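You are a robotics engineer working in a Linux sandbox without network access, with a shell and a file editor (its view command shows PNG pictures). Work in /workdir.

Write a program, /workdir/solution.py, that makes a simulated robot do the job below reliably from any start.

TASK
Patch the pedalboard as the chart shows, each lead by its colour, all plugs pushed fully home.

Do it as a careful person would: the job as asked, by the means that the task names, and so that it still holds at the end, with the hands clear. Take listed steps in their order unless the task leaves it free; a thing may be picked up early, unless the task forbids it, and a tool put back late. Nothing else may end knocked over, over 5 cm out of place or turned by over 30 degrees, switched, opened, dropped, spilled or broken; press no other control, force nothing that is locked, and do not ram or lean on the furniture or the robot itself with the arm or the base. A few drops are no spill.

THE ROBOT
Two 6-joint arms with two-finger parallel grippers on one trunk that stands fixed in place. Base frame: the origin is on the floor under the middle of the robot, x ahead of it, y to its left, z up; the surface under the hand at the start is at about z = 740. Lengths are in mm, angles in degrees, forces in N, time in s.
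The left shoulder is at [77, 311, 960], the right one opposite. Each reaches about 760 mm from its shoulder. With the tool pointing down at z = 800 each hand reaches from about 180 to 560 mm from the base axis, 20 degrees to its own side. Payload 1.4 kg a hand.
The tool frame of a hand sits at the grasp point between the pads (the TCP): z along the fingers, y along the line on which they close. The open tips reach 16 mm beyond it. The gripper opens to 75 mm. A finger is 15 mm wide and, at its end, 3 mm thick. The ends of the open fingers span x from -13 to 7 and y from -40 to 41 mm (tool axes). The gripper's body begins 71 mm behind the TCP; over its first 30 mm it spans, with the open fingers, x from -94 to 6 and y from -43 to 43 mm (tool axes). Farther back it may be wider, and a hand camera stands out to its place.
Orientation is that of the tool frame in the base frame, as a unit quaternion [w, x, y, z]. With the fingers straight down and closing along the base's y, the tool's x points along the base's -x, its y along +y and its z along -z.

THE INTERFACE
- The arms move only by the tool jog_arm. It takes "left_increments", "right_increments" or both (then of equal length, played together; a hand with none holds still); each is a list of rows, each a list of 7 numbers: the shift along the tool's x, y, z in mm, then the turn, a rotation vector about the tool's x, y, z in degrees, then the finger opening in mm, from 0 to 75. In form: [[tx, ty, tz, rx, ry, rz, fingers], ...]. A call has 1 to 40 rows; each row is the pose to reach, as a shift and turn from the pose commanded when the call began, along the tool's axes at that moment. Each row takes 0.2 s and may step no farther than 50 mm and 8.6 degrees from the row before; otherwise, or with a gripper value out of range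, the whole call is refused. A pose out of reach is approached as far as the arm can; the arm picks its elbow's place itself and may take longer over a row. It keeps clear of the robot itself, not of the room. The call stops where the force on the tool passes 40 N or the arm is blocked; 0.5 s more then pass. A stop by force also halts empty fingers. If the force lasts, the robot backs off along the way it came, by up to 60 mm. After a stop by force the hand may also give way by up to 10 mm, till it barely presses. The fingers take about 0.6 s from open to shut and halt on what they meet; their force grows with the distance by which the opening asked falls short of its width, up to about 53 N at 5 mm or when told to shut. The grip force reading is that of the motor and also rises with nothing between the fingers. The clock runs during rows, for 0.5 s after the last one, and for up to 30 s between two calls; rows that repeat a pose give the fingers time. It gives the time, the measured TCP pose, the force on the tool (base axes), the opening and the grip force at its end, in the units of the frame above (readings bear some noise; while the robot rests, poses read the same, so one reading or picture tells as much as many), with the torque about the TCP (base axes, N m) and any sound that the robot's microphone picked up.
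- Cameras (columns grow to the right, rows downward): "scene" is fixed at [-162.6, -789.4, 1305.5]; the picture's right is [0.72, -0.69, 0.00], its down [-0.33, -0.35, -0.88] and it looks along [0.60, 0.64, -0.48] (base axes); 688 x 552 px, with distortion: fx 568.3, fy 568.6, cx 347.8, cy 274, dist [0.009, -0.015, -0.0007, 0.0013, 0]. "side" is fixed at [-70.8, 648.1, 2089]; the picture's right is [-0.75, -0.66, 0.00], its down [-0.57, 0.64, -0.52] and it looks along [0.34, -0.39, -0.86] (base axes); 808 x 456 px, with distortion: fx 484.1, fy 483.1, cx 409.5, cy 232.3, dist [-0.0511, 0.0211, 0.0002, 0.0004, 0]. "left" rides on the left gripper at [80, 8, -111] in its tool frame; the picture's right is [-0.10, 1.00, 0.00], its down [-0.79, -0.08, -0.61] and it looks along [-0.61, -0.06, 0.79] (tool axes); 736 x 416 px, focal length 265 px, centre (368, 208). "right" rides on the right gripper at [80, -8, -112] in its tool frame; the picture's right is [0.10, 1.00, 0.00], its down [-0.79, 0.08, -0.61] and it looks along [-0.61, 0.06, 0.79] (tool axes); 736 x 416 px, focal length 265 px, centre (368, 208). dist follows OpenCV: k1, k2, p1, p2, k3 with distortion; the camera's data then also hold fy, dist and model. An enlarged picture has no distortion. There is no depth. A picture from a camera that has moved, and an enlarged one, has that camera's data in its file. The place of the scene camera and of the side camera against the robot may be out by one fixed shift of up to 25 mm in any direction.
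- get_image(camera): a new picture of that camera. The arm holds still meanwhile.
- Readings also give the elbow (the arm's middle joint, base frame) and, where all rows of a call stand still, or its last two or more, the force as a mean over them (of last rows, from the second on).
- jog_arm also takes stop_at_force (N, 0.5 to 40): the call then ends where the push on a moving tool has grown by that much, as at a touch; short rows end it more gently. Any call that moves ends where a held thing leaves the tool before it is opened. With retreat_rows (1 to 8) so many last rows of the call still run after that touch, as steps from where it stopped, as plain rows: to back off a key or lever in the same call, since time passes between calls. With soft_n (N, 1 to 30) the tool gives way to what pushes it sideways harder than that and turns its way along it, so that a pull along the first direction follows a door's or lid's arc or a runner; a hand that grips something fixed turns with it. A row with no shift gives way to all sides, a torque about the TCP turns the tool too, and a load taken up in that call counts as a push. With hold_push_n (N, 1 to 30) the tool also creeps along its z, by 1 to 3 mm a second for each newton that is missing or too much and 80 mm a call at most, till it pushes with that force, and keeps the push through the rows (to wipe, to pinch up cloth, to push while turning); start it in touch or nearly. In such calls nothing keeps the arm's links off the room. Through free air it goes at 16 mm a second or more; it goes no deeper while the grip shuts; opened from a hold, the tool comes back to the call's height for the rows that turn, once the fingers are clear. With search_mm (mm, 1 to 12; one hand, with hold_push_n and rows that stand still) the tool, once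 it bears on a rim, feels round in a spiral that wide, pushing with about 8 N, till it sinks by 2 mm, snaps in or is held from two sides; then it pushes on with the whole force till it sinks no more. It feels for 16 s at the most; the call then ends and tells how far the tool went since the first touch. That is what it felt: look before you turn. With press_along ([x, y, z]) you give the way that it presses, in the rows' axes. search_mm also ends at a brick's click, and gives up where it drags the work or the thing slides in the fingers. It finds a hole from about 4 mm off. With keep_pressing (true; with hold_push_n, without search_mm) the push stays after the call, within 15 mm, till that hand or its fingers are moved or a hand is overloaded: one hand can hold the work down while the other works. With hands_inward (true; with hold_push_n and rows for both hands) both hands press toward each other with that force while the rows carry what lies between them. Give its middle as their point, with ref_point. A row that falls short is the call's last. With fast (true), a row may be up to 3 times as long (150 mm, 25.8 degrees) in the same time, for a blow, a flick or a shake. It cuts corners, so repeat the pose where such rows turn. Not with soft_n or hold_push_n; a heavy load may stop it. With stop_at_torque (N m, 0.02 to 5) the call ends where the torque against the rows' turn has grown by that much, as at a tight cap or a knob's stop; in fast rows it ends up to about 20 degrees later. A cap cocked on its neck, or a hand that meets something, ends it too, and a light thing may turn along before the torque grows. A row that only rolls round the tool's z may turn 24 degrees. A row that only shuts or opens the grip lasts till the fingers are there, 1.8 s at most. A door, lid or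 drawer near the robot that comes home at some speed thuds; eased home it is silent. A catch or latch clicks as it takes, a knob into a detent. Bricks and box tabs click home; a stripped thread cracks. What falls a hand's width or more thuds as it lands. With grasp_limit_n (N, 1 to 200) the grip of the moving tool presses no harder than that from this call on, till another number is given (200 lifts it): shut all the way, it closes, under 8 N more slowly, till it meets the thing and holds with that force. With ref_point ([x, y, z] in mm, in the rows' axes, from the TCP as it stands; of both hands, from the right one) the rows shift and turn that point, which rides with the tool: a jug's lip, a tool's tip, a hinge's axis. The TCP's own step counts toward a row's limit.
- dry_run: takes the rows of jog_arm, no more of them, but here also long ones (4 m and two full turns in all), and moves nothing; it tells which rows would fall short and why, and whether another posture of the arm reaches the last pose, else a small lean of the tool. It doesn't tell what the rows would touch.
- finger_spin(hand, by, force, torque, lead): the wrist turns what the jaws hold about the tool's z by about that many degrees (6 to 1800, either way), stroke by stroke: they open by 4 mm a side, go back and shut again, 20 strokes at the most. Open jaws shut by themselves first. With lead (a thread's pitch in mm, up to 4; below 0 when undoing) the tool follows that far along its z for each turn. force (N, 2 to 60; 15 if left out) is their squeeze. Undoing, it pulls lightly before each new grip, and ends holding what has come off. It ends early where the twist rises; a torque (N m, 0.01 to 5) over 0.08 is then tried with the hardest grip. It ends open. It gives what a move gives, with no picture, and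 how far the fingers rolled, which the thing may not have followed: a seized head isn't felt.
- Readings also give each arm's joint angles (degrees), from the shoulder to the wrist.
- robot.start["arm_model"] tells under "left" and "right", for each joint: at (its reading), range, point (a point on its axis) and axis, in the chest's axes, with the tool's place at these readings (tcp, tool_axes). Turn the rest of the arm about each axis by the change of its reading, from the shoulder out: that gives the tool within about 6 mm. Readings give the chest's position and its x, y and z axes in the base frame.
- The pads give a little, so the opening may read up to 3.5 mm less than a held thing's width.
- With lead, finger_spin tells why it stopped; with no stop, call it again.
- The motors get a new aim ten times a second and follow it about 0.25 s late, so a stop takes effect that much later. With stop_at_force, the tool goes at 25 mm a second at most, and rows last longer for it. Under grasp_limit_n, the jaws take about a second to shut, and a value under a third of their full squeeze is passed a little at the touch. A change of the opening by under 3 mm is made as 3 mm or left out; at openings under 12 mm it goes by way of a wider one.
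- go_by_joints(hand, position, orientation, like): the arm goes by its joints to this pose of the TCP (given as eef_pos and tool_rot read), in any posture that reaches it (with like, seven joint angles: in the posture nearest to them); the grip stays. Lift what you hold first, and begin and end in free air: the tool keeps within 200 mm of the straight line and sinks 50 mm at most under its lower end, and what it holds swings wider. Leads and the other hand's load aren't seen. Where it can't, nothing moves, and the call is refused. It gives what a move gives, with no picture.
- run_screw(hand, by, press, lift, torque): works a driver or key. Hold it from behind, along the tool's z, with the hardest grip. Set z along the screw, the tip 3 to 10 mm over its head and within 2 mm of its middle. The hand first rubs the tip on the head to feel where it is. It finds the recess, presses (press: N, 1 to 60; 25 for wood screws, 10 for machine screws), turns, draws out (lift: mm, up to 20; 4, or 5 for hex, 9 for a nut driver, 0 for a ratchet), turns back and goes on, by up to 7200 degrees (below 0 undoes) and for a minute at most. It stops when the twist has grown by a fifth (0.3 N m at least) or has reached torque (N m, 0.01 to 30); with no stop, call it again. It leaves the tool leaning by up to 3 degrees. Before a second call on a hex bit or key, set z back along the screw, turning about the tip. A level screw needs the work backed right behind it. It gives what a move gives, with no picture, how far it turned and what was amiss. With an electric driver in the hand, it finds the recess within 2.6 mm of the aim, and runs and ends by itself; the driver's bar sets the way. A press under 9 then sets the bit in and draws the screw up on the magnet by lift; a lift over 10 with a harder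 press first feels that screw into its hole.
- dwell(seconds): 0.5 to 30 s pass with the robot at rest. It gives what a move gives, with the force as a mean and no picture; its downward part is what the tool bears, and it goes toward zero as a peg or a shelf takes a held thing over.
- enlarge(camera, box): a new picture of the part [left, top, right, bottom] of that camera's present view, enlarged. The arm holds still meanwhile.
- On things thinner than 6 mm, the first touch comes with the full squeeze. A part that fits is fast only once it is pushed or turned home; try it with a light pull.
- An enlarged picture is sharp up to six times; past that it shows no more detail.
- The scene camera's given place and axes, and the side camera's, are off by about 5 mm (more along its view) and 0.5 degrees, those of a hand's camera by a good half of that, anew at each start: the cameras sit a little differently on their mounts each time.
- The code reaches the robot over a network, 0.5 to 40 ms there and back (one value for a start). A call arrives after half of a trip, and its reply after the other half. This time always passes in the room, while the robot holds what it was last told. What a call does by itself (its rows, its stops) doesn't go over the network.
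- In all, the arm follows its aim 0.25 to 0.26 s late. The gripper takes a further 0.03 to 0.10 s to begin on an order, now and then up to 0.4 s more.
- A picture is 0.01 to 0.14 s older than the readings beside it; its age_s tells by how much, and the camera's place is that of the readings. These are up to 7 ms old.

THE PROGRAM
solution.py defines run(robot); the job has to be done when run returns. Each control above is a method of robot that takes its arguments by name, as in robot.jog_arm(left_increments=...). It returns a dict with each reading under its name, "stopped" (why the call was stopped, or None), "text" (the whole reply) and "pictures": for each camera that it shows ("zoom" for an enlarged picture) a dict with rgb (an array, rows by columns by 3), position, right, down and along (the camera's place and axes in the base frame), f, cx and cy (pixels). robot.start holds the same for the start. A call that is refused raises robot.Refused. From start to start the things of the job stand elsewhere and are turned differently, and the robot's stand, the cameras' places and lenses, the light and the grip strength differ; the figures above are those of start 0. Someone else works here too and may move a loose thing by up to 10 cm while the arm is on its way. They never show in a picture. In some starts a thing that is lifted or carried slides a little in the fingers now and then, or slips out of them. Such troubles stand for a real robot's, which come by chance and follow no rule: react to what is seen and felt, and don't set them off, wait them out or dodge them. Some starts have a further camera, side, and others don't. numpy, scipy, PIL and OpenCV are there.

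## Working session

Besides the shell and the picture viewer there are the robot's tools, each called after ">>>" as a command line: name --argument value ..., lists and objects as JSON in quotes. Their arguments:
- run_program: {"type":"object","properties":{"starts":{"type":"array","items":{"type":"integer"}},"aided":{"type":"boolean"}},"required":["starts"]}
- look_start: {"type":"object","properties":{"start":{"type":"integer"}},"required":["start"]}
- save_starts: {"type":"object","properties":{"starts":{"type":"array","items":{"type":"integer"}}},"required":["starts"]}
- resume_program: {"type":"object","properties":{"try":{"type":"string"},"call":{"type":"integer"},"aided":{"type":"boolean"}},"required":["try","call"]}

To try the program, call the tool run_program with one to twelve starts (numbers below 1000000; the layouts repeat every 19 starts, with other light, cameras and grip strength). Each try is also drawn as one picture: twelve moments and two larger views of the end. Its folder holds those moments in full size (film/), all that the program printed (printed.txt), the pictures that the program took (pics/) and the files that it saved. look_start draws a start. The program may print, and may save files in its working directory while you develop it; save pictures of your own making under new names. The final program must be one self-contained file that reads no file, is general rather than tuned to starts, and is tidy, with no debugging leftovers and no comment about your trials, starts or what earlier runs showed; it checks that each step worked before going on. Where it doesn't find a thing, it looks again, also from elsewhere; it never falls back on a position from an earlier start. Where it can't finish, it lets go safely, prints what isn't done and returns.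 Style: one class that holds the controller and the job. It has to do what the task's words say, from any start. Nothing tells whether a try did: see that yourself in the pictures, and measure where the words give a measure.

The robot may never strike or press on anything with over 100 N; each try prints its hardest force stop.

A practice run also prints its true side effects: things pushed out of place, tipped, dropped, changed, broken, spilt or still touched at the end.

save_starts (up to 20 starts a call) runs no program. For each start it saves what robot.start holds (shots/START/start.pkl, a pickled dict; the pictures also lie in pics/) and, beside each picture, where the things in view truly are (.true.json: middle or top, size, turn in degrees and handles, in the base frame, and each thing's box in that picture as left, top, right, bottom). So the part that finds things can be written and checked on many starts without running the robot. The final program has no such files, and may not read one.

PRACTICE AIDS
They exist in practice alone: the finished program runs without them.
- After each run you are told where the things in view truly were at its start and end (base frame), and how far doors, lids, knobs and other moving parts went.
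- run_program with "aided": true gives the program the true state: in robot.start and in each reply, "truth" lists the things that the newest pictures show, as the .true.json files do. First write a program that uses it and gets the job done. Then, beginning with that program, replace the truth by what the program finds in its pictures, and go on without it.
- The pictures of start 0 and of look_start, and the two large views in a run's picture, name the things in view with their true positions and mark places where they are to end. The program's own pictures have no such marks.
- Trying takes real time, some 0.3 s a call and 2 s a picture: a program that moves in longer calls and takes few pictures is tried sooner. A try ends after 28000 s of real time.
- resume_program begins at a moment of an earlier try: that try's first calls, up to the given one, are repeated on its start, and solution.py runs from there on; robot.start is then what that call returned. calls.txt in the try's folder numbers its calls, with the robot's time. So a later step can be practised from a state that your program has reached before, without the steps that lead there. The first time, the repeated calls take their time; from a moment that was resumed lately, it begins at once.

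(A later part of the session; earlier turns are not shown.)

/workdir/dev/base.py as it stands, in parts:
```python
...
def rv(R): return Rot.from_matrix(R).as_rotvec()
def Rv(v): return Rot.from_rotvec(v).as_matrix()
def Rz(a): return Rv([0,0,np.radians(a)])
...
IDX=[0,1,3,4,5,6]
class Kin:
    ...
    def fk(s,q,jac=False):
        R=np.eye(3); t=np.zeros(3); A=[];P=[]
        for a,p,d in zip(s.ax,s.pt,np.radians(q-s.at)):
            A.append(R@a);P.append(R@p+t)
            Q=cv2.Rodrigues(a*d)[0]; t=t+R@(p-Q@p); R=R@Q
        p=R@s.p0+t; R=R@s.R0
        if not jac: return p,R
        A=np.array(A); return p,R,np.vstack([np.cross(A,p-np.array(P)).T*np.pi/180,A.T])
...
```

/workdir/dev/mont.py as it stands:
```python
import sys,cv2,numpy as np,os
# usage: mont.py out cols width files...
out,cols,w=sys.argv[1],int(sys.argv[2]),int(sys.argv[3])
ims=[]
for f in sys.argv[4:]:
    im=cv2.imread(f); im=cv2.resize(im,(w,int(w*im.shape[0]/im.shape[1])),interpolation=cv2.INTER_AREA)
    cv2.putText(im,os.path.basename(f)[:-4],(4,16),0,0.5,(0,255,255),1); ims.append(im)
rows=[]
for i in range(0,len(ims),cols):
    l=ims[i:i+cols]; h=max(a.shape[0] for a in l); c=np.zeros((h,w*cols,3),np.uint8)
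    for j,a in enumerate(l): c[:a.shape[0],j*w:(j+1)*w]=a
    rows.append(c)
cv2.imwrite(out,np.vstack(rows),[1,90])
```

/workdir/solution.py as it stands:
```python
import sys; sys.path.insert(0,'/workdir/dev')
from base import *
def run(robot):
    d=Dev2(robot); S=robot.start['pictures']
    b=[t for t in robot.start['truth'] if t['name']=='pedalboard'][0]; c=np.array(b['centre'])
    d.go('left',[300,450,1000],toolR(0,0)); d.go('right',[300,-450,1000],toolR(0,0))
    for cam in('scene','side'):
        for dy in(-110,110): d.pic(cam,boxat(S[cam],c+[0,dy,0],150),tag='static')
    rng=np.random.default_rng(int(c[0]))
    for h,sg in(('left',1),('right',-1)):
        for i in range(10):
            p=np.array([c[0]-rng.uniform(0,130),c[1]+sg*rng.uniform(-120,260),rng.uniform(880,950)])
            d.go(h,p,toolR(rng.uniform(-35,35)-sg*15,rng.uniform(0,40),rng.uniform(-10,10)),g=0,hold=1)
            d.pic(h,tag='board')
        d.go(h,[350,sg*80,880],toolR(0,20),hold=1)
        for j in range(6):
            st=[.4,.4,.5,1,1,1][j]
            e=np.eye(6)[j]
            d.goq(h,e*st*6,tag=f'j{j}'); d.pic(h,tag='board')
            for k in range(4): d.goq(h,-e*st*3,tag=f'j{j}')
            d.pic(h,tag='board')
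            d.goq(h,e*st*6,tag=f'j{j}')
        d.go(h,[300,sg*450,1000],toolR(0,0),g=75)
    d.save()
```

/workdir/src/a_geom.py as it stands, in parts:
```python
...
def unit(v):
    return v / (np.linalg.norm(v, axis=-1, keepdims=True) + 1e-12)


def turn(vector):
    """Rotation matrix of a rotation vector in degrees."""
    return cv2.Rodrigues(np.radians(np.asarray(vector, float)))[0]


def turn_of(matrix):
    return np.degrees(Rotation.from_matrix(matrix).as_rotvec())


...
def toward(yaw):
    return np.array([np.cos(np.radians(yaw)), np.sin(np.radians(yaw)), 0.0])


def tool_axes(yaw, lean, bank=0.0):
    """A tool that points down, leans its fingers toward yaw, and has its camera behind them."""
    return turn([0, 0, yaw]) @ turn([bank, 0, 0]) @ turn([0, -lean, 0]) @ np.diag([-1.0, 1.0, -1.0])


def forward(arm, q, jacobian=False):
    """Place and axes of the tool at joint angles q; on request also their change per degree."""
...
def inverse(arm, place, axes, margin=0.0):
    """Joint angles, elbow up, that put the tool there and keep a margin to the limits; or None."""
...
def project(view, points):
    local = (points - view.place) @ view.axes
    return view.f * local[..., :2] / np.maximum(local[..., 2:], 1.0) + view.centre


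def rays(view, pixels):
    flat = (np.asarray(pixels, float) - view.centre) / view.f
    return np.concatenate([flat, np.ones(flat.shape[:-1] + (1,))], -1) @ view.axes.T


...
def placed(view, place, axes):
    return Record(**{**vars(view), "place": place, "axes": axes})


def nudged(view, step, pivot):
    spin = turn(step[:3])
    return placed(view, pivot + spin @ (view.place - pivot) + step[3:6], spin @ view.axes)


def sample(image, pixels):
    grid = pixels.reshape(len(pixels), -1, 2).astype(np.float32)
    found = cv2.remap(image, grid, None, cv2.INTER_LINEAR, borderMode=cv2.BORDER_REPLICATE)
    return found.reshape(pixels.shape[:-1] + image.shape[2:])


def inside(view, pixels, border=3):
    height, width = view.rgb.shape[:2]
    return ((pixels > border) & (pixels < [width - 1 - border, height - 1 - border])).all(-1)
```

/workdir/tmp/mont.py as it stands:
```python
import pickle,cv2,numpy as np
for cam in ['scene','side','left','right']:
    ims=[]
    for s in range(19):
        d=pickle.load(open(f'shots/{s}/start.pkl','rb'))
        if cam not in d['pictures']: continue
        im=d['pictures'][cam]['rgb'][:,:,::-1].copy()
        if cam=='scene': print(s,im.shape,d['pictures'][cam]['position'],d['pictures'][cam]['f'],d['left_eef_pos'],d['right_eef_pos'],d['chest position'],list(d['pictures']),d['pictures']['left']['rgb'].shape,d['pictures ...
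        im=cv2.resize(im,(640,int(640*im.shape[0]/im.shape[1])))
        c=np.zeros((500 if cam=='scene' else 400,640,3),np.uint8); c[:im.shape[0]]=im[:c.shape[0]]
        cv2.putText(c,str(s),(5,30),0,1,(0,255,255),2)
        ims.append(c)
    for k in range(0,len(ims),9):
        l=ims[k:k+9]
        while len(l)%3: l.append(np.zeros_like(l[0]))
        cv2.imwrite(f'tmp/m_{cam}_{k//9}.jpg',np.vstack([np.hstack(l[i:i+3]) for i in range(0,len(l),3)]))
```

```bash
cd /workdir; cat > tmp/err3.py <<'E'
import sys; sys.path.insert(0,'dev')
from bfit import *
np.set_printoptions(precision=2,suppress=True,linewidth=200)
D=pickle.load(open('tmp/err.pkl','rb'))
for (s,h),L in D.items():
    LL=pickle.load(open(f'runs/005_start{s}/log.pkl','rb')); K=Kin(LL['start'],h)
    b=np.array([t for t in LL['start']['truth'] if t['name']=='pedalboard'][0]['centre'])
    S={}; sg=np.zeros(6); q0=K.at
    for m in LL['moves']:
        if m['h']!=h: continue
        q=np.array(m['state'][h+'_joint angles'])[IDX]; sg=np.clip(sg+(q-q0)/.25,-1,1); q0=q; S[tuple(m['state'][h+'_eef_pos'])]=sg
    for d in L:
        d['s']=S[tuple(d['p'])]
        p,R,J=K.fk(d['q'],True); d['q']=d['q']+np.linalg.solve(J[:3].T@J[:3]/.01+np.eye(6)/.0016,J[:3].T@(d['p']-p)/.01)
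        com=p+R@[-46,0,-130]; Jc=J[:3]+np.cross(J[3:].T,com-p).T*np.pi/180
        d['g']=Jc[2]*180/np.pi/300
    Cm=np.mean([d['Cm'] for d in L],0); Am=L[0]['Am']
    def res(x,mode):
        out=[]
        for d in L:
            dq=x[:6]-x[15:21]*d['s']+(x[21:27]*(d['q']-[20,20,100,45,90,0])/50 if mode==1 else x[21:27]*d['g'] if mode==2 else 0)
            p,R=K.fk(d['q']+dq); Q=Rz(x[12]); A=R@Rv(np.radians(x[6:9]))@Am; C=p+R@(Cm+x[9:12])
            At=Q@d['A']; Ct=b+Q@(d['C']-b)+[x[13],x[14],0]
            k=np.array([0,0,200.])
            out.append(np.r_[(Ct+At@k)-(C+A@k),3*np.degrees(rv(At@A.T))])
        return np.r_[np.ravel(out),x[:6]/3,x[6:9]/.3,x[9:12]/3,x[12]/.3,x[13:15]/.3,(x[15:21]-.2)/.5,x[21:]/2]
    for mode in(0,1,2):
        r=least_squares(res,np.zeros(27),args=(mode,),loss='soft_l1',f_scale=.5); e=r.fun[:len(L)*6].reshape(-1,6)/[1,1,1,3,3,3]
        print(s,h,mode,'med',np.median(np.abs(e),0),'max',np.abs(e).max(0).round(1),'cam',r.x[9:12].round(1),'bl',r.x[15:21],r.x[21:] if mode else '')
    if s==4 and h=='left':
        for d,x in list(zip(L,e))[:10]: print('   ',d['q'],x,d['F'],d['p'])
E
python3 tmp/err3.py
```

```text
4 left 0 med [1.78 0.75 1.75 0.23 0.39 0.15] max [ 5.5  3.9 14.1  1.3  2.1  0.4] cam [-1.1 -0.2  0.4] bl [ 0.04  0.49 -0.18  0.67  0.19  0.09] 
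4 left 1 med [1.8  0.81 1.61 0.31 0.27 0.13] max [6.1 3.5 9.8 1.1 1.7 0.4] cam [-3.8  4.4 -5.8] bl [ 0.08  0.3  -0.21  0.5   0.18  0.  ] [ 0.48 -3.56 -2.3  -1.52 -0.26 -0.27]
4 left 2 med [0.95 1.24 1.63 0.28 0.36 0.17] max [ 4.6  4.  10.1  1.2  1.9  0.4] cam [-2.   4.  -1.8] bl [ 0.04  0.31 -0.25  0.57  0.18  0.11] [ 0.    1.22 -7.95  1.   -0.06  0.01]
    [ 40.74  51.12  34.02  86.11 101.02  30.09] [ -4.44   2.28 -10.06   0.39   0.19   0.19] [-6.4   6.2  -3.4  -0.08 -0.02 -0.09] [417.7   5.  961.7]
    [29.5  40.71 55.49 73.68 87.3  30.6 ] [-0.78  0.13 -3.54  0.06 -0.52  0.31] [ 7.9  -5.3   2.5   0.08  0.06  0.07] [434.   53.5 951.2]
    [-7.54 28.88 85.7  58.81 82.62  3.5 ] [-0.51  2.15 -0.87 -0.15 -0.53  0.2 ] [-1.4  -0.4   1.    0.07  0.06  0.11] [438.9 325.9 901.8]
    [ 30.21  58.98  27.49  85.51 100.8   46.2 ] [ 4.46 -0.21  0.28 -0.68 -1.21 -0.08] [-6.2   4.   -1.4  -0.08 -0.02 -0.06] [484.   52.8 925.8]
    [36.62 35.35 77.81 33.19 90.6  19.4 ] [ 0.58 -1.08 -5.82  0.49 -0.06  0.08] [-6.4   5.7  -0.9   0.04  0.08 -0.12] [469.7 -20.8 910.9]
    [36.69 63.69 20.79 80.4  93.3  23.8 ] [ 3.64 -3.99  9.02 -1.21 -1.85  0.17] [-5.9   5.1  -1.1  -0.13 -0.04 -0.06] [470.9 -16.6 917. ]
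    [33.03 33.91 75.8  50.79 95.62 39.8 ] [-3.17  1.45 -8.91  0.58  0.11 -0.23] [-0.5   0.   -0.6   0.02  0.05 -0.09] [445.1  35.4 913.3]
    [ 13.37  23.3  107.04  26.05  87.21  -4.9 ] [ 0.09  0.16 -0.32 -0.04 -0.18  0.03] [ 5.5  -1.3  -0.4   0.12  0.08  0.07] [454.  201.8 851.8]
    [ 34.72  58.51  30.27  71.95  78.39 -11.  ] [-3.09 -0.22  6.9  -0.91 -1.52  0.18] [-3.3   2.6   0.    0.01 -0.08  0.11] [478.4 -20.9 923.5]
    [ 21.48  -2.47 142.62  13.8   89.81  19.6 ] [ 4.59  1.24  4.02 -0.08 -0.47  0.31] [ 4.6  -0.4  -1.1   0.06  0.02 -0.1 ] [314.8 183.2 840. ]
4 right 0 med [0.73 0.71 0.59 0.12 0.18 0.11] max [ 4.9 11.1  2.1  1.   1.1  0.7] cam [ 2.5 -0.5 -2.6] bl [0.13 0.1  0.08 0.22 0.21 0.13] 
4 right 1 med [0.41 0.5  0.55 0.11 0.13 0.12] max [ 3.4 10.8  1.8  1.   1.1  0.7] cam [ 1.5 -0.2 -0.6] bl [0.12 0.1  0.06 0.15 0.2  0.11] [ 0.14 -0.72 -1.03 -1.13 -0.47 -0.09]
4 right 2 med [0.5  0.51 0.65 0.1  0.12 0.11] max [ 4.5 10.7  1.9  1.1  1.2  0.7] cam [ 2.3 -0.5 -0.2] bl [0.12 0.07 0.07 0.15 0.2  0.14] [ 0.   -0.43 -0.89 -2.38 -0.52 -0.  ]
14 left 0 med [0.83 0.54 0.96 0.1  0.2  0.11] max [3.  4.4 8.6 1.2 1.3 0.4] cam [-2.1  0.  -2.3] bl [ 0.21 -0.03  0.07  0.02  0.18  0.25] 
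14 left 1 med [0.76 0.63 1.1  0.12 0.2  0.13] max [2.6 3.4 7.6 1.  1.1 0.4] cam [-3.3 -0.3 -2.4] bl [ 0.19 -0.06  0.07  0.05  0.16  0.25] [-0.35  0.02 -0.07  0.19 -0.84 -0.02]
14 left 2 med [0.87 0.57 0.92 0.14 0.14 0.11] max [2.6 4.4 8.8 1.2 1.3 0.4] cam [-2.4  0.1 -0.2] bl [ 0.2  -0.01  0.06  0.01  0.18  0.25] [ 0.   -0.29 -0.24 -2.73 -0.24  0.01]
14 right 0 med [0.28 0.41 0.48 0.15 0.1  0.08] max [3.8 1.4 2.3 0.6 0.5 0.4] cam [-4.8  0.5  3.1] bl [0.18 0.05 0.11 0.23 0.21 0.24] 
14 right 1 med [0.15 0.33 0.42 0.11 0.08 0.09] max [3.7 1.8 2.1 0.4 0.5 0.4] cam [-4.7  0.7  4.8] bl [0.17 0.06 0.07 0.2  0.27 0.17] [ 0.03  0.06 -0.22 -0.48  0.76 -0.27]
14 right 2 med [0.23 0.32 0.46 0.13 0.09 0.08] max [3.7 1.5 2.1 0.6 0.5 0.4] cam [-5.1  0.4  4.8] bl [0.17 0.05 0.06 0.2  0.22 0.25] [ 0.   -0.32 -0.64 -0.86  0.5  -0.  ]
11 left 0 med [0.39 0.29 0.32 0.04 0.06 0.05] max [1.3 2.9 3.2 0.4 0.4 0.4] cam [-3.5 -0.3 -1.9] bl [ 0.15  0.11 -0.02  0.03  0.08  0.05] 
11 left 1 med [0.29 0.2  0.21 0.05 0.06 0.05] max [0.6 1.1 2.8 0.6 0.4 0.6] cam [-2.2  0.2 -2.2] bl [ 0.16  0.09 -0.01  0.02  0.07 -0.02] [-0.75 -0.06  0.1  -0.14 -0.1  -0.36]
11 left 2 med [0.3  0.34 0.29 0.03 0.05 0.06] max [1.7 3.1 2.9 0.4 0.4 0.4] cam [-3.7  0.2 -1.1] bl [ 0.15  0.11 -0.03  0.04  0.08  0.05] [-0.   -0.22 -1.09 -0.72  0.26  0.  ]
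11 right 0 med [0.19 0.33 0.46 0.08 0.05 0.09] max [2.6 2.4 2.2 0.5 0.2 0.3] cam [-5.6  0.8  2.4] bl [0.19 0.07 0.02 0.05 0.13 0.12] 
11 right 1 med [0.18 0.31 0.29 0.09 0.05 0.07] max [1.9 1.3 1.3 0.6 0.1 0.4] cam [-3.4  1.  -1.5] bl [ 0.15  0.07  0.02  0.06  0.08 -0.04] [-0.87 -0.54  0.01  0.27  0.16 -0.73]
11 right 2 med [0.23 0.36 0.33 0.09 0.05 0.1 ] max [2.3 2.4 1.2 0.6 0.2 0.3] cam [-5.1 -0.1  2.8] bl [0.19 0.07 0.02 0.02 0.12 0.13] [ 0.    0.41 -2.29  0.13  0.32  0.02]
```

```bash
cd /workdir; cat > src/b_board.py <<'E'

# ---------------------------------------------------------------- edges

def find_edges(view, points, tangents, outward, tints, reach, floor=5.0):
    """Searches across each model edge point for the step where its tint falls off outward.

    Returns the indices of the points that were found, their pixels and the search directions.
    """
    if len(points) == 0:
        return np.zeros(0, int), np.zeros((0, 2)), np.zeros((0, 2))
    at = project(view, points)
    along = unit(project(view, points + 0.2 * tangents) - at)
    across = np.c_[-along[:, 1], along[:, 0]]
    across *= np.sign(((project(view, points + 0.2 * outward) - at) * across).sum(1))[:, None]
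    steps = np.arange(-reach - 1.5, reach + 1.51, 0.5)
    line = at[:, None] + across[:, None] * steps[None, :, None]
    profile = sum(sample(view.rgb, line + along[:, None] * side) for side in (-1, 0, 1)) / 3
    profile = (profile * tints[:, None]).sum(2)
    fall = profile[:, :-2] - profile[:, 2:]
    fall = (fall[:, :-2] + fall[:, 1:-1] + fall[:, 2:]) / 3
    peak = (fall[:, 1:-1] * (1 - 0.5 * (steps[3:-3] / reach) ** 2)).argmax(1) + 1
    before, best, after = (fall[np.arange(len(at)), peak + k] for k in (-1, 0, 1))
    offset = steps[peak + 2] + 0.25 * (before - after) / np.minimum(before - 2 * best + after, -1e-6)
    found = np.flatnonzero((best > floor) & (best >= before) & (best >= after))
    return found, (at + across * offset[:, None])[found], across[found]


def robust_step(residual, start, prior, scale, rounds=4):
    """Minimises outlier-proof pixel residuals plus a Gaussian prior about zero.

    Returns the solution, its information matrix and the residuals.
    """
    x = np.array(start, float)
    for _ in range(rounds):
        miss = residual(x)
        jac = np.array([(residual(x + step) - miss) / 0.01 for step in 0.01 * np.eye(len(x))]).T
        weight = 1 / (1 + (miss / scale) ** 2) / (3 * scale) ** 2
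        information = (jac * weight[:, None]).T @ jac + prior
        x = x - np.linalg.solve(information, jac.T @ (weight * miss) + prior @ x)
    return x, information, residual(x)


# ---------------------------------------------------------------- the pedalboard
# Its frame: x into the jacks, y to the left, z up from the table.

PEDALS = ("junction", "tuner", "reverb", "boost")
JACK_NAMES = ("junction guitar", "junction amp", "tuner in", "tuner out",
              "reverb in", "reverb out", "boost in", "boost out")
JACKS = np.array([[-54.3, y + side, 47.0] for y in (150, 50, -50, -150) for side in (20, -20)])
BOXES = [(np.array([-54, y - 39, 29.0]), np.array([54, y + 39, 75.1]), 4.0) for y in (150, 50, -50, -150)]
BOXES += [(np.array([-56, -215, 12.5]), np.array([56, 215, 29.3]), 3.5),
          (np.array([-100, -240, 0.0]), np.array([70, 240, 9.0]), 0.0)]
PLATE, WORK_BOARD, WOOD, HOLE, DISPLAY, NUT = range(4, 10)
SHADES = np.array([[25, 25, 28], [225, 225, 225], [20, 150, 155], [230, 120, 20], [20, 20, 22],
                   [160, 162, 160], [150, 105, 65], [15, 15, 15], [30, 30, 30], [130, 125, 115]], float)


def cast(origin, directions):
    """For each ray, the box of the board that it meets first (or WOOD) and how far along."""
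    hits = []
    directions = np.where(np.abs(directions) < 1e-9, 1e-9, directions)
    for low, high, radius in BOXES:
        a, b = (low + 0.3 * radius - origin) / directions, (high - 0.3 * radius - origin) / directions
        near, far = np.minimum(a, b).max(1), np.maximum(a, b).min(1)
        hits.append(np.where((near < far) & (near > 0), near, np.inf))
    hits = np.array(hits + [np.full(len(directions), 1e6)])
    return hits.argmin(0), hits.min(0)


def board_outline(eye):
    """Points on the board's edges as seen from eye: place, tangent, outward direction and part."""
    rows, axes = [], np.eye(3)

    def add(points, tangent, outward, part):
        rows.append(np.hstack(np.broadcast_arrays(points, tangent, outward) + (np.full((len(points), 1), part),)))

    for part, (low, high, radius) in enumerate(BOXES):
        for a, b, c in ((0, 1, 2), (1, 2, 0), (2, 0, 1)):
            count = ((12, 10, 5), (12, 40, 0), (16, 44, 0))[max(0, part - 3)][a]
            for sb, sc in ((-1, -1), (-1, 1), (1, -1), (1, 1)) if count else ():
                points = np.zeros((count, 3))
                points[:, a] = np.linspace(low[a] + radius + 3, high[a] - radius - 3, count)
                points[:, b] = high[b] - radius if sb > 0 else low[b] + radius
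                points[:, c] = high[c] - radius if sc > 0 else low[c] + radius
                out = unit(np.cross(axes[a], points[0] - eye))
                out *= np.sign(out[b] * sb + out[c] * sc)
                if part == WORK_BOARD and points[0, 2] > 0:
                    add(points, axes[a], axes[b] * sb if b != 2 else axes[c] * sc, part)
                elif part != WORK_BOARD and min(out[b] * sb, out[c] * sc) > 0.02:
                    add(points + radius * out, axes[a], out, part)
    angles = np.arange(12) * np.pi / 6
    ring = np.c_[0 * angles, np.cos(angles), np.sin(angles)]
    for jack in JACKS if eye[0] < -90 else ():
        add(jack + 3.3 * ring, np.cross(ring, axes[0]), ring, HOLE)
    for side, x in ((-1, -42.7), (1, -14.1)):
        y = 50 + 25.8 * side
        add(np.linspace([-40, y, 75.4], [-17, y, 75.4], 6), axes[0], side * axes[1], DISPLAY)
        add(np.linspace([x, 27, 75.4], [x, 73, 75.4], 8), axes[1], side * axes[0], DISPLAY)
    rows = np.vstack(rows)
    return rows[:, :3], rows[:, 3:6], rows[:, 6:9], rows[:, 9].astype(int)


def board_edges(view, reach, hidden):
    """Matches the visible outline of the board; returns points, pixels, normals and the number sought."""
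    points, tangents, outward, parts = board_outline(view.place)
    at, sight = project(view, points), points - view.place
    distance = np.linalg.norm(sight, axis=1)
    seen = inside(view, at) & (sight @ view.axes[:, 2] > 30) & (sample(hidden, at[None])[0] == 0)
    seen &= (1 - cast(view.place, sight)[1]) * distance < np.where(parts <= PLATE, 6, 1)
    aside = unit(np.cross(sight, tangents))
    aside *= (np.sign((aside * outward).sum(1)) * np.maximum(1.5, 2.5 * distance / view.f))[:, None]
    beyond, within = cast(view.place, sight + aside)[0], cast(view.place, sight - aside)[0]
    seen &= ((parts > WOOD) | (within == parts)) & ((parts > PLATE) | (beyond != parts))
    beyond = np.select([parts == HOLE, parts == DISPLAY, parts == WORK_BOARD], [NUT, 1, WOOD], beyond)
    tints = SHADES[parts] - SHADES[beyond]
    seen &= np.linalg.norm(tints, axis=1) > 75
    tints = unit(tints)
    tints[parts == WORK_BOARD] = [-0.55, 0, 0.83]
    found, pixels, normals = find_edges(view, points[seen], tangents[seen], outward[seen], tints[seen], reach)
    return points[seen][found], pixels, normals, int(seen.sum())


def hsv_of(rgb, blur=0.8):
    smooth = cv2.GaussianBlur(rgb.astype(np.float32), (0, 0), blur) / 255
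    return cv2.split(cv2.cvtColor(smooth, cv2.COLOR_RGB2HSV))


def pedal_masks(rgb):
    """Pixels in the colours of the four pedals, in their order."""
    hue, sat, val = hsv_of(rgb)
    return (val < 0.24, (sat < 0.2) & (val > 0.6), (hue > 160) & (hue < 195) & (sat > 0.47) & (val > 0.22),
            (hue > 12) & (hue < 38) & (sat > 0.72) & (val > 0.35))


def board_shift(view, hidden, span):
    """The turn of the camera, within span pixels, that lays the model's pedals on their colours."""
    height, width = view.rgb.shape[:2]
    grid = np.stack(np.meshgrid(np.arange(0, width, 2), np.arange(0, height, 2)), -1)
    parts = cast(view.place, rays(view, grid.reshape(-1, 2)))[0].reshape(grid.shape[:2])
    if not (parts < PLATE).any():
        return np.zeros(3)
    score = 0
    for part, mask in enumerate(pedal_masks(view.rgb)):
        votes = np.where(hidden > 0, 0, mask - 0.3)[::2, ::2].astype(np.float32)
        shape = (parts == part) | ((parts == PLATE) & (part == 0))
        score = score + cv2.matchTemplate(np.pad(votes, span // 2), shape.astype(np.float32), cv2.TM_CCORR) \
            * (0.4 if part == 0 else 1)
    shift = (np.array(np.unravel_index(score.argmax(), score.shape))[::-1] - span // 2) * 2
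    middle = grid[parts < PLATE].mean(0)
    return np.degrees(np.cross(unit(rays(view, middle + shift)), unit(rays(view, middle))))


def fit_board(view, pivot, covariance, hidden):
    """Corrects a view (in the board's frame) whose error about pivot has that covariance.

    Returns the correction, its covariance, and how many edge points agree of how many sought.
    """
    prior = np.linalg.inv(covariance)
    distance = np.linalg.norm(pivot - view.place)
    doubt = view.f * np.sqrt(np.trace(covariance[3:, 3:])) / distance + 100 * np.radians(
        np.sqrt(np.trace(covariance[:3, :3])))
    step, information, agree, sought = np.zeros(6), prior, 0, 0
    if doubt > 9:
        spin = board_shift(view, hidden, 2 * int(min(2 * doubt, 90) / 2))
        step = np.r_[spin, view.place - pivot - turn(spin) @ (view.place - pivot)]
    for reach in (12, 9, 6, 4, 2.5, 2.5)[0 if doubt > 9 else 2:]:
        points, pixels, normals, sought = board_edges(nudged(view, step, pivot), reach, hidden)
        if len(points) < 12:
            return step, covariance, 0, sought
        step, information, miss = robust_step(
            lambda x: ((project(nudged(view, x, pivot), points) - pixels) * normals).sum(1),
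            step, prior, max(0.45, reach / 6))
        agree = int((np.abs(miss) < 0.9).sum())
    return step, np.linalg.inv(information), agree, sought

E
cat > src/e_class.py <<'E'

class Patcher:
    """The controller of both arms, and the job."""

    def __init__(self, robot):
        self.robot = robot
        self.reading = dict(robot.start)
        self.arms = {hand: self.describe_arm(hand, 18 * n) for n, hand in enumerate(HANDS)}
        # One filter holds, for each arm, the joints' offsets, their drift with posture and their play,
        # and then the board's x, y, z and yaw.
        self.state = np.r_[np.tile(np.r_[np.zeros(12), np.full(6, 0.13)], 2), 0, 0, TABLE, 0]
        spread = np.r_[1.2, 1.5, 1.5, 3, 2.5, 3, np.full(6, DRIFT), np.full(6, 0.08)]
        self.covariance = np.diag(np.r_[spread, spread, 25, 25, 3, 5] ** 2)

    # ------------------------------------------------------------ readings and the true pose

    def describe_arm(self, hand, slot):
        start = self.robot.start
        model, chest = start["arm_model"][hand], np.array(start["chest position"])
        frame = np.array(start["chest axes"]).T
        arm = Record(hand=hand, slot=slot, zero=np.array(model["at"])[JOINTS], limits=np.array(model["range"])[JOINTS],
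                     points=np.array(model["point"])[JOINTS] @ frame.T + chest,
                     axes=unit(np.array(model["axis"])[JOINTS] @ frame.T), tcp=frame @ model["tcp"] + chest,
                     tool=Rotation.from_matrix(frame @ np.array(model["tool_axes"]).T).as_matrix())
        crossing = arm.points[5] + arm.axes[5] * (arm.axes[5] @ (arm.points[4] - arm.points[5]))
        arm.wrist = arm.tool.T @ (arm.tcp - crossing)
        arm.q, arm.order, arm.play = arm.zero.copy(), arm.zero.copy(), np.zeros(6)
        arm.opening = float(np.clip(start[hand + "_gripper_width"], 0, 75))
        arm.friction = np.array([0.4, 1.1, 1.0, 1.8, 1.4, 1.4])
        arm.doubt = np.array([np.diag([0.3 * f, 0.4 * f]) ** 2 for f in arm.friction])
        picture = start["pictures"].get(hand) or self.robot.get_image(camera=hand)["pictures"][hand]
        view = view_of(picture)
        arm.eye, arm.gaze = arm.tool.T @ (view.place - arm.tcp), arm.tool.T @ view.axes
        arm.lens = Record(f=view.f, centre=view.centre, size=np.array(view.rgb.shape[1::-1]))
        return arm

    def note(self, reply):
        """Takes in the readings of a reply."""
        self.reading.update(reply)
        for hand, arm in self.arms.items():
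            q = np.array(self.reading[hand + "_joint angles"])[JOINTS]
            place, _, jac = forward(arm, q, True)
            miss = self.reading[hand + "_eef_pos"] - place
            q = q + np.linalg.solve(jac[:3].T @ jac[:3] + 9 * np.eye(6), jac[:3].T @ miss)
            travel = np.where(np.abs(q - arm.q) > 0.12, q - arm.q, 0)
            arm.play = np.clip(arm.play + travel / 0.25, -1, 1)
            keep = np.exp(-np.abs(travel) / 60 - np.abs(travel).sum() / 400)
            drift = np.arange(6, 12) + arm.slot
            self.state[drift] *= keep
            self.covariance[drift] *= keep[:, None]
            self.covariance[:, drift] *= keep
            self.covariance[drift, drift] += (1 - keep ** 2) * DRIFT ** 2
            arm.q = q
        return reply

    def joint_error(self, arm, state=None, play=None):
        offset, drift, slack = (self.state if state is None else state)[arm.slot:arm.slot + 18].reshape(3, 6)
        return offset + drift - slack * (arm.play if play is None else play)

    def pose(self, arm, state=None):
        """The best estimate of where the tool truly is."""
        return forward(arm, arm.q + self.joint_error(arm, state))

    def board_frame(self, state=None):
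        x, y, z, yaw = (self.state if state is None else state)[-4:]
        return np.array([x, y, z]), turn([0, 0, yaw])

    def width(self, arm):
        return self.reading[arm.hand + "_gripper_width"]

    def force(self, arm):
        return np.array(self.reading[arm.hand + "_contact_force"])

    # ------------------------------------------------------------ looking

    def in_tool(self, arm, view=None):
        """A view of this hand's camera, in the tool's frame."""
        return placed(view or arm.lens, arm.eye, arm.gaze)

    def in_world(self, arm, view=None, state=None):
        place, axes = self.pose(arm, state)
        return placed(view or arm.lens, place + axes @ arm.eye, axes @ arm.gaze)

    def in_board(self, arm, view=None, state=None):
        origin, axes = self.board_frame(state)
        view = self.in_world(arm, view, state)
        return placed(view, (view.place - origin) @ axes, axes.T @ view.axes)

    def look(self, arm, middle=None, zoom=1.0):
        """A new picture of the hand's camera, whole or enlarged about a pixel."""
        if middle is None:
            picture = self.robot.get_image(camera=arm.hand)["pictures"][arm.hand]
        else:
            half = arm.lens.size / zoom / 2
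            middle = np.clip(middle, half, arm.lens.size - half)
            box = [int(round(edge)) for edge in np.r_[middle - half, middle + half]]
            picture = self.robot.enlarge(camera=arm.hand, box=box)["pictures"]["zoom"]
        return self.in_world(arm, view_of(picture))

    def own_fingers(self, arm, view, margin=2.5):
        """Mask of what the gripper hides in a view of its camera."""
        view, half = self.in_tool(arm, view), self.width(arm) / 2
        mask = np.zeros(view.rgb.shape[:2], np.uint8)
        for solid in [(FINGER + [0, half, 0]) * [1, side, 1] for side in (-1, 1)] + [PALM]:
            cv2.fillConvexPoly(mask, cv2.convexHull(np.round(project(view, solid)).astype(np.int32)), 1)
        size = 2 * int(margin * view.f / 140) + 1
        return cv2.dilate(mask, np.ones((size, size), np.uint8))

    def sight_board(self, arm, view):
        """Improves the filter with a view of the board; tells whether the board was recognised."""
        seen = self.in_board(arm, view)
        pivot = np.array([-40, np.clip(seen.place[1], -150, 150), 45])
        change = np.zeros((6, len(self.state)))
        for n in np.r_[arm.slot:arm.slot + 18, -4:0]:
            other = self.in_board(arm, view, self.state + 0.01 * np.eye(len(self.state))[n])
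            spin = other.axes @ seen.axes.T
            change[:, n] = np.r_[turn_of(spin), other.place - pivot - spin @ (seen.place - pivot)] / 0.01
        before = change @ self.covariance @ change.T + np.diag([0.08] * 3 + [0.2] * 3) ** 2
        step, after, agree, sought = fit_board(seen, pivot, before, self.own_fingers(arm, view))
        self.trace("board", view=nudged(seen, step, pivot), step=step, agree=agree, sought=sought, sd=np.sqrt(np.diag(after)))
        if agree < max(30, 0.45 * sought):
            return False
        gain = self.covariance @ change.T @ np.linalg.inv(before)
        self.state = self.state + gain @ step
        self.covariance = self.covariance - gain @ (before - after) @ gain.T
        return True

    # ------------------------------------------------------------ moving

    def send(self, arm, orders, **options):
        """Plays a list of joint orders as rows; tells whether they all ran."""
        while len(orders):
            place, axes = forward(arm, arm.order)
            rows = []
            for order in orders[:40]:
                there, there_axes = forward(arm, order)
                spin = turn_of(axes.T @ there_axes)
                if np.linalg.norm(spin) > 120:
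                    break
                rows.append([float(v) for v in np.r_[(there - place) @ axes, spin, arm.opening]])
            reply = self.note(self.robot.jog_arm(**{arm.hand + "_increments": rows}, **options))
            arm.order, orders = np.array(orders[len(rows) - 1]), orders[len(rows):]
            if reply["stopped"]:
                self.trace("stop", text=reply["stopped"])
                arm.order = arm.q.copy()
                arm.doubt[:, 0, 0] += arm.friction ** 2
                return False
        return True

    def follow(self, arm, path, pace=25.0, rest=0, load=0.0, **options):
        """Moves through joint readings; each order leads by the joint's friction, which is learnt on the way."""
        start, orders, order = arm.q.copy(), [], arm.order
        lead, last = np.clip((arm.order - arm.q) / arm.friction, -1, 1), arm.q
        for q in path:
            lead = np.where(np.abs(q - last) > 0.06, np.sign(q - last), 0.7 * lead)
            goal = q + lead * arm.friction + load
            (a, a_axes), (b, b_axes) = forward(arm, order), forward(arm, goal)
            count = int(max(np.linalg.norm(b - a) / pace, np.linalg.norm(turn_of(a_axes.T @ b_axes)) / min(7, pace / 2))) + 1
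            orders += list(np.linspace(order, goal, count + 1)[1:])
            order, before, last = goal, last, q
        if not self.send(arm, orders + [order] * rest, **options):
            return False
        if not np.any(load):
            self.learn_friction(arm, np.where(np.abs(last - before) > 0.06, lead, 0), arm.q - start, last - arm.q)
        return True

    @staticmethod
    def learn_friction(arm, lead, moved, short):
        """A small filter for each joint: how far the order is out of step, and how wide the friction band is."""
        for n in np.flatnonzero(lead):
            if abs(moved[n]) < 0.08 and short[n] * lead[n] < 0:
                continue
            row = np.array([1, lead[n]])
            doubt = arm.doubt[n] + np.diag([0.03, 0.07]) ** 2 * arm.friction[n] ** 2
            noise = arm.friction[n] * (0.25 if abs(moved[n]) > 4 else 0.1)
            gain = doubt @ row / (row @ doubt @ row + noise ** 2)
            step = gain * np.clip(arm.order[n] - arm.q[n] - lead[n] * arm.friction[n], -4, 4)
            arm.order[n] -= step[0]
            arm.friction[n] = np.clip(arm.friction[n] + step[1], 0.1, 6)
            arm.doubt[n] = doubt - np.outer(gain, row @ doubt)

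    def joints_for(self, arm, place, axes, margin=1.0):
        """The joint readings at which the tool truly has that pose, or None."""
        q = inverse(arm, place, axes)
        if q is None:
            return None
        q = q - self.joint_error(arm, play=0)
        q = q - self.joint_error(arm, play=np.clip(arm.play + (q - arm.q) / 0.4, -1, 1)) + self.joint_error(arm, play=0)
        room = np.minimum(q - arm.limits[:, 0], arm.limits[:, 1] - q) - arm.friction
        return q if room.min() >= margin else None

    def line(self, arm, place, axes, spacing=20.0):
        """Joint readings along a straight move of the tool, or None."""
        here, here_axes = self.pose(arm)
        spin = turn_of(axes @ here_axes.T)
        count = int(max(np.linalg.norm(place - here) / spacing, np.linalg.norm(spin) / 6)) + 1
        path = [self.joints_for(arm, here + (place - here) * s, turn(spin * s) @ here_axes, -1.0)
                for s in np.linspace(0, 1, count + 1)[1:]]
        return None if any(q is None for q in path) else path

    def move(self, arm, place, axes=None, pace=20.0, **options):
        path = self.line(arm, np.asarray(place, float), self.pose(arm)[1] if axes is None else axes, pace * 0.9)
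        return path is not None and self.follow(arm, path, pace, **options)

    def settle(self, arm, place, axes, tolerance=0.7, point=np.zeros(3), tries=6):
        """Corrects the pose until a point of the tool is within tolerance of its goal; returns the miss."""
        goal = place + axes @ point
        for attempt in range(tries + 1):
            here, here_axes, jac = forward(arm, arm.q + self.joint_error(arm), True)
            miss, spin = goal - here - here_axes @ point, turn_of(axes @ here_axes.T)
            if attempt == tries or (np.linalg.norm(miss) < tolerance and np.linalg.norm(spin) < 1 + tolerance):
                break
            jac[:3] += np.radians(np.cross(jac[3:].T, here_axes @ point)).T
            weight = np.array([1, 1, 1, 0.6, 0.6, 0.6])
            jac = jac * weight[:, None]
            step = np.linalg.solve(jac.T @ jac + np.diag([1, 3, 3, 0.2, 0.2, 0.1]), jac.T @ (np.r_[miss, spin] * weight))
            if not self.follow(arm, [arm.q + step], pace=12):
                break
        self.trace("settle", tries=attempt, miss=miss, spin=spin)
        return np.linalg.norm(miss)

    def grip(self, arm, opening):
        arm.opening = float(opening)
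        self.send(arm, [arm.order] * 3)

    def trace(self, tag, **data):
        pass
E
cat > src/d_const.py <<'E'

DRIFT = 0.35
FINGER = np.array([[7, 0, 16], [7, 3, 16], [-2, 0, 16], [-2, 3, 16], [7, 0, -60], [7, 22, -60], [7, 8, -12],
                   [-74, 0, -60], [-74, 36, -60], [7, 25, -45.0]])
PALM = np.array([[x, y, z] for x in (8, -94) for y in (-66, 66) for z in (-61, -110.0)])


def view_of(picture):
    axes = Rotation.from_matrix(np.array([picture[name] for name in ("right", "down", "along")]).T).as_matrix()
    return Record(rgb=picture["rgb"].astype(np.float32), place=np.array(picture["position"], float), axes=axes,
                  f=picture["f"], centre=np.array([picture["cx"], picture["cy"]]) - 0.5)

E
cat > dev/dbg.py <<'E'
import pickle, time, glob, os
class Debug(Patcher):
    def __init__(s,robot):
        s.tr=[]; s.out=open('log.txt','w'); s.truth=robot.start.get('truth'); s.calls=0
        class Proxy:
            start=robot.start; Refused=robot.Refused
            def __getattr__(p,name):
                def f(**k):
                    r=getattr(robot,name)(**k); s.calls+=1
                    if r.get('truth') is not None: s.truth=r['truth']
                    return r
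                return f
        super().__init__(Proxy())
    def say(s,*a):
        with np.printoptions(precision=2,suppress=True,linewidth=220): print(f'[{s.calls}]',*a,file=s.out,flush=True)
    def trace(s,tag,**d):
        d2={k:(Record(**{a:b for a,b in vars(v).items() if a!='rgb'}) if isinstance(v,Record) else v) for k,v in d.items()}
        s.tr.append(dict(tag=tag,call=s.calls,t=s.reading['t'],truth=s.truth,state=s.state.copy(),arms={h:dict(q=a.q.copy(),order=a.order.copy(),play=a.play.copy(),friction=a.friction.copy(),eye=a.eye.copy(),gaze=a.gaze.copy(),w=s.width(a),pose=s.pose(a)) for h,a in s.arms.items()},**d2))
        with np.printoptions(precision=2,suppress=True,linewidth=220):
            s.say(tag,' '.join(f'{k}={round(float(v),2) if isinstance(v,(float,np.floating)) else v}' for k,v in d.items() if not isinstance(v,Record) and not k.startswith('_')))
    def look(s,arm,*a,**k):
        v=super().look(arm,*a,**k); s.trace('look',hand=arm.hand,view=v); return v
    def save(s): pickle.dump(s.tr,open('trace.pkl','wb'))
E
cat > dev/build.sh <<'E'
#!/bin/bash
# build.sh [experiment file]
cd /workdir
cat src/*.py > dev/sol.py
if [ -n "$1" ]; then cat dev/sol.py dev/dbg.py "$1" > solution.py; else cp dev/sol.py solution.py; fi
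python3 -m py_compile solution.py
E
chmod +x dev/build.sh
cat > tmp/exp.py <<'E'
def run(robot):
    d=Debug(robot)
    try: job(d,robot)
    finally: d.save()
def job(d,robot):
    b=[t for t in d.truth if t['name']=='pedalboard'][0]
    d.state[-4:]=[*b['centre'][:2],740,b['yaw']+90]; d.covariance[-4:,-4:]=np.diag([.3,.3,.3,.3])**2
    P=sorted([t for t in d.truth if t['name']=='blue patch plug'],key=lambda t:t['centre'][1])[0]
    L,R=d.arms['left'],d.arms['right']
    def joint(a,p,ax): d.follow(a,list(np.linspace(a.q,d.joints_for(a,np.array(p,float),ax),6)[1:]),pace=35)
    def film(tag):
        for cam in('scene','side'): d.robot.get_image(camera=cam)
        d.say(tag,[(t['name'][:6],t['centre'],t.get('yaw'),t.get('tilt')) for t in d.truth if t['name']=='blue patch plug'])
    joint(R,[280,-480,980],tool_axes(0,5))
    d.grip(L,0)
    for p,yaw,lean in[([350,100,900],0,15),([380,250,860],-40,25),([350,0,860],0,30)]:
        joint(L,p,tool_axes(yaw,lean)); d.sight_board(L,d.look(L))
    d.say(d.state[:18])
    c=np.array(P['centre']); pin=toward(P['yaw']-90); g=c-pin*12
    ax=tool_axes(P['yaw']+90,0); d.grip(L,36)
    joint(L,[330,250,900],ax)
    joint(L,g+[0,0,80],ax); d.look(L); d.move(L,g+[0,0,35],ax); d.settle(L,g+[0,0,35],ax)
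    mid=lambda X:project(d.in_world(L),X)
    d.look(L,mid(c),3)
    d.move(L,g+[0,0,10],ax,pace=8); d.settle(L,g+[0,0,10],ax); d.look(L,mid(c),3); d.say(d.force(L))
    d.grip(L,0); d.say('w',d.width(L),d.reading['left_grip_force'],d.force(L)); d.look(L,mid(c),3)
    d.move(L,g+[0,0,60],ax); film('lift60'); d.look(L,[368,200],3)
    d.move(L,g+[-60,0,220],ax); film('lift220')
    joint(L,[330,300,1080],tool_axes(40,25)); film('high'); d.look(L)
    joint(L,[330,300,1000],tool_axes(85,0)); film('high2'); d.look(L)
    d.move(L,[330,200,900]); film('down')
    d.move(L,[330,100,800]); film('down')
    d.move(L,[330,50,760]); film('down'); d.grip(L,36); d.move(L,[330,50,850]); film('rel'); d.look(L)
E
dev/build.sh tmp/exp.py
```

```text
(no output)
```

>>> run_program --starts '[4]' --aided true

```text
start 4: the program crashed; ended at 17 s after 10 calls; force stops 0; side effects: none; picture: runs/006_start4/film.png
truly, at the start (base frame, mm): red pedal lead middle [510.0, 527.0, 743.0]; red patch plug middle [400.0, 544.0, 747.0], turned -88.0 degrees; red patch plug middle [402.0, 502.0, 747.0], turned -88.0 degrees; yellow pedal lead middle [537.0, -414.0, 743.0]; yellow patch plug middle [428.0, -434.0, 747.0], turned -69.0 degrees; yellow patch plug middle [443.0, -473.0, 747.0], turned -69.0 degrees; green pedal lead middle [617.0, -590.0, 743.0]; green patch plug middle [519.0, -536.0, 747.0], turned -108.0 degrees; green patch plug middle [507.0, -576.0, 747.0], turned -108.0 degrees; blue pedal lead middle [631.0, 428.0, 743.0]; blue patch plug middle [526.0, 463.0, 747.0], turned -98.0 degrees; blue patch plug middle [520.0, 422.0, 747.0], turned -98.0 degrees; pedalboard middle [530.0, -45.0, 789.0], turned -105.0 degrees; patching work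 board middle [516.0, -41.0, 751.0], turned -105.0 degrees
truly, at the end (base frame, mm): red pedal lead middle [510.0, 527.0, 743.0]; red patch plug middle [400.0, 544.0, 747.0], turned -88.0 degrees; red patch plug middle [402.0, 502.0, 747.0], turned -88.0 degrees; yellow pedal lead middle [537.0, -414.0, 743.0]; yellow patch plug middle [428.0, -434.0, 747.0], turned -69.0 degrees; yellow patch plug middle [443.0, -473.0, 747.0], turned -69.0 degrees; green pedal lead middle [617.0, -590.0, 743.0]; green patch plug middle [519.0, -536.0, 747.0], turned -108.0 degrees; green patch plug middle [507.0, -576.0, 747.0], turned -108.0 degrees; blue pedal lead middle [631.0, 428.0, 743.0]; blue patch plug middle [526.0, 463.0, 747.0], turned -98.0 degrees; blue patch plug middle [520.0, 422.0, 747.0], turned -98.0 degrees; pedalboard middle [530.0, -45.0, 789.0], turned -105.0 degrees; patching work board middle [516.0, -41.0, 751.0], turned -105.0 degrees; guitar pickup leaflet middle [449.0, 352.0, 558.0], turned -90.0 degrees
Traceback (most recent call last):
  File "solution.py", line 559, in run
    try: job(d,robot)
         ~~~^^^^^^^^^
  File "solution.py", line 578, in job
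    joint(L,g+[0,0,80],ax); d.look(L); d.move(L,g+[0,0,35],ax); d.settle(L,g+[0,0,35],ax)
    ~~~~~^^^^^^^^^^^^^^^^^
  File "solution.py", line 566, in joint
    def joint(a,p,ax): d.follow(a,list(np.linspace(a.q,d.joints_for(a,np.array(p,float),ax),6)[1:]),pace=35)
                                       ~~~~~~~~~~~^^^^^^^^^^^^^^^^^^^^^^^^^^^^^^^^^^^^^^^^^^^^
TypeError: unsupported operand type(s) for -: 'NoneType' and 'float'
```

```bash
cd /workdir; R=$(ls -d runs/* | tail -1); cat $R/log.txt; ls $R/pics | grep png | tr '\n' ' '
```

```text
[4] look hand=left
[4] board step=[  1.37  -3.26  -2.83   8.91 -10.55  11.53] agree=307 sought=339 sd=[0.09 0.25 0.13 0.44 0.23 0.32]
[6] look hand=left
[6] board step=[-0.4  -0.61  0.25  2.07 -1.56  4.21] agree=220 sought=261 sd=[0.13 0.26 0.16 0.81 0.47 0.65]
[8] look hand=left
[8] board step=[ 0.58  0.33 -0.74 -1.4  -3.46 -5.25] agree=262 sought=309 sd=[0.07 0.19 0.14 0.36 0.23 0.21]
[8] [ 1.58 -1.2   1.47 -3.29  1.78 -1.98  0.29  0.3  -0.02 -0.18  0.04 -0.2   0.11  0.1   0.13  0.15  0.08  0.17]
000_left.png 000_right.png 000_scene.png 000_side.png 005_left.png 007_left.png 010_left.png 
```

```bash
cd /workdir; sed -i "s/ax=tool_axes(P\['yaw'\]+90,0)/ax=tool_axes(P['yaw']+90,20)/; s/tool_axes(85,0))/tool_axes(85,20))/; s/joint(L,\[330,300,1000\]/joint(L,[330,330,1000]/; s/d.move(L,\[330,200,900\])/d.move(L,[330,250,900],tool_axes(70,20))/; s/d.move(L,\[330,100,800\])/d.move(L,[330,150,800],tool_axes(60,20))/" tmp/exp.py; dev/build.sh tmp/exp.py
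```

```text
(no output)
```

>>> run_program --starts '[4]' --aided true

```text
start 4: the program ran to its end; ended at 51 s after 57 calls; force stops 0; side effects: none; picture: runs/007_start4/film.png
truly, at the start (base frame, mm): red pedal lead middle [510.0, 527.0, 743.0]; red patch plug middle [400.0, 544.0, 747.0], turned -88.0 degrees; red patch plug middle [402.0, 502.0, 747.0], turned -88.0 degrees; yellow pedal lead middle [537.0, -414.0, 743.0]; yellow patch plug middle [428.0, -434.0, 747.0], turned -69.0 degrees; yellow patch plug middle [443.0, -473.0, 747.0], turned -69.0 degrees; green pedal lead middle [617.0, -590.0, 743.0]; green patch plug middle [519.0, -536.0, 747.0], turned -108.0 degrees; green patch plug middle [507.0, -576.0, 747.0], turned -108.0 degrees; blue pedal lead middle [631.0, 428.0, 743.0]; blue patch plug middle [526.0, 463.0, 747.0], turned -98.0 degrees; blue patch plug middle [520.0, 422.0, 747.0], turned -98.0 degrees; pedalboard middle [530.0, -45.0, 789.0], turned -105.0 degrees; patching work board middle [516.0, -41.0, 751.0], turned -105.0 degrees
truly, at the end (base frame, mm): red pedal lead middle [510.0, 527.0, 743.0]; red patch plug middle [400.0, 544.0, 747.0], turned -88.0 degrees; red patch plug middle [402.0, 502.0, 747.0], turned -88.0 degrees; yellow pedal lead middle [537.0, -414.0, 743.0]; yellow patch plug middle [428.0, -434.0, 747.0], turned -69.0 degrees; yellow patch plug middle [443.0, -473.0, 747.0], turned -69.0 degrees; green pedal lead middle [617.0, -590.0, 743.0]; green patch plug middle [519.0, -536.0, 747.0], turned -108.0 degrees; green patch plug middle [507.0, -576.0, 747.0], turned -108.0 degrees; blue pedal lead middle [370.0, 154.0, 745.0]; blue patch plug middle [409.0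, 64.0, 747.0], turned 30.0 degrees; blue patch plug middle [335.0, 51.0, 748.0], turned -26.0 degrees; pedalboard middle [530.0, -45.0, 789.0], turned -105.0 degrees; patching work board middle [516.0, -41.0, 751.0], turned -105.0 degrees
```

```bash
cd /workdir; R=$(ls -d runs/* | tail -1); tail -n +8 $R/log.txt; ls $R/pics | grep png | tr '\n' ' '; cd $R/pics; python3 /workdir/dev/mont.py /workdir/tmp/a.jpg 4 460 $(ls *zoom.png) $(ls *scene.png | tail -n +2)
```

```text
[12] look hand=left
[17] settle tries=4 miss=[0.38 0.56 0.11] spin=[ 0.04 -0.3  -0.02]
[18] look hand=left
[25] settle tries=6 miss=[ 1.59  0.08 -1.79] spin=[-0.01 -0.25 -0.01]
[26] look hand=left
[26] [-8.3 -2.1  8.1]
[27] w 13.0 53.1 [-6.7 -1.8  6.4]
[28] look hand=left
[31] lift60 [('blue p', [526.0, 467.0, 747.0], -96.0, 90), ('blue p', [518.0, 428.0, 801.0], -97.0, 90)]
[32] look hand=left
[35] lift220 [('blue p', [499.0, 479.0, 764.0], -179.0, 50), ('blue p', [457.0, 424.0, 962.0], -97.0, 89)]
[38] high [('blue p', [366.0, 399.0, 777.0], 155.0, 8), ('blue p', [308.0, 303.0, 1070.0], -51.0, 86)]
[39] look hand=left
[42] high2 [('blue p', [356.0, 413.0, 768.0], -87.0, 39), ('blue p', [330.0, 335.0, 983.0], -5.0, 91)]
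[43] look hand=left
[46] down [('blue p', [384.0, 356.0, 758.0], 3.0, 62), ('blue p', [328.0, 252.0, 886.0], -18.0, 91)]
[49] down [('blue p', [427.0, 158.0, 747.0], 39.0, 90), ('blue p', [331.0, 151.0, 789.0], -29.0, 90)]
[52] down [('blue p', [408.0, 63.0, 747.0], 30.0, 90), ('blue p', [333.0, 49.0, 751.0], -29.0, 90)]
[56] rel [('blue p', [409.0, 64.0, 747.0], 30.0, 90), ('blue p', [335.0, 51.0, 748.0], -26.0, 85)]
[57] look hand=left
000_left.png 000_right.png 000_scene.png 000_side.png 005_left.png 007_left.png 010_left.png 015_left.png 022_zoom.png 031_zoom.png 033_zoom.png 035_scene.png 036_side.png 037_zoom.png 039_scene.png 040_side.png 042_scene.png 043_side.png 044_left.png 046_scene.png 047_side.png 048_left.png 050_scene.png 051_side.png 053_scene.png 054_side.png 056_scene.png 057_side.png 060_scene.png 061_side.png 062_left.png 
```

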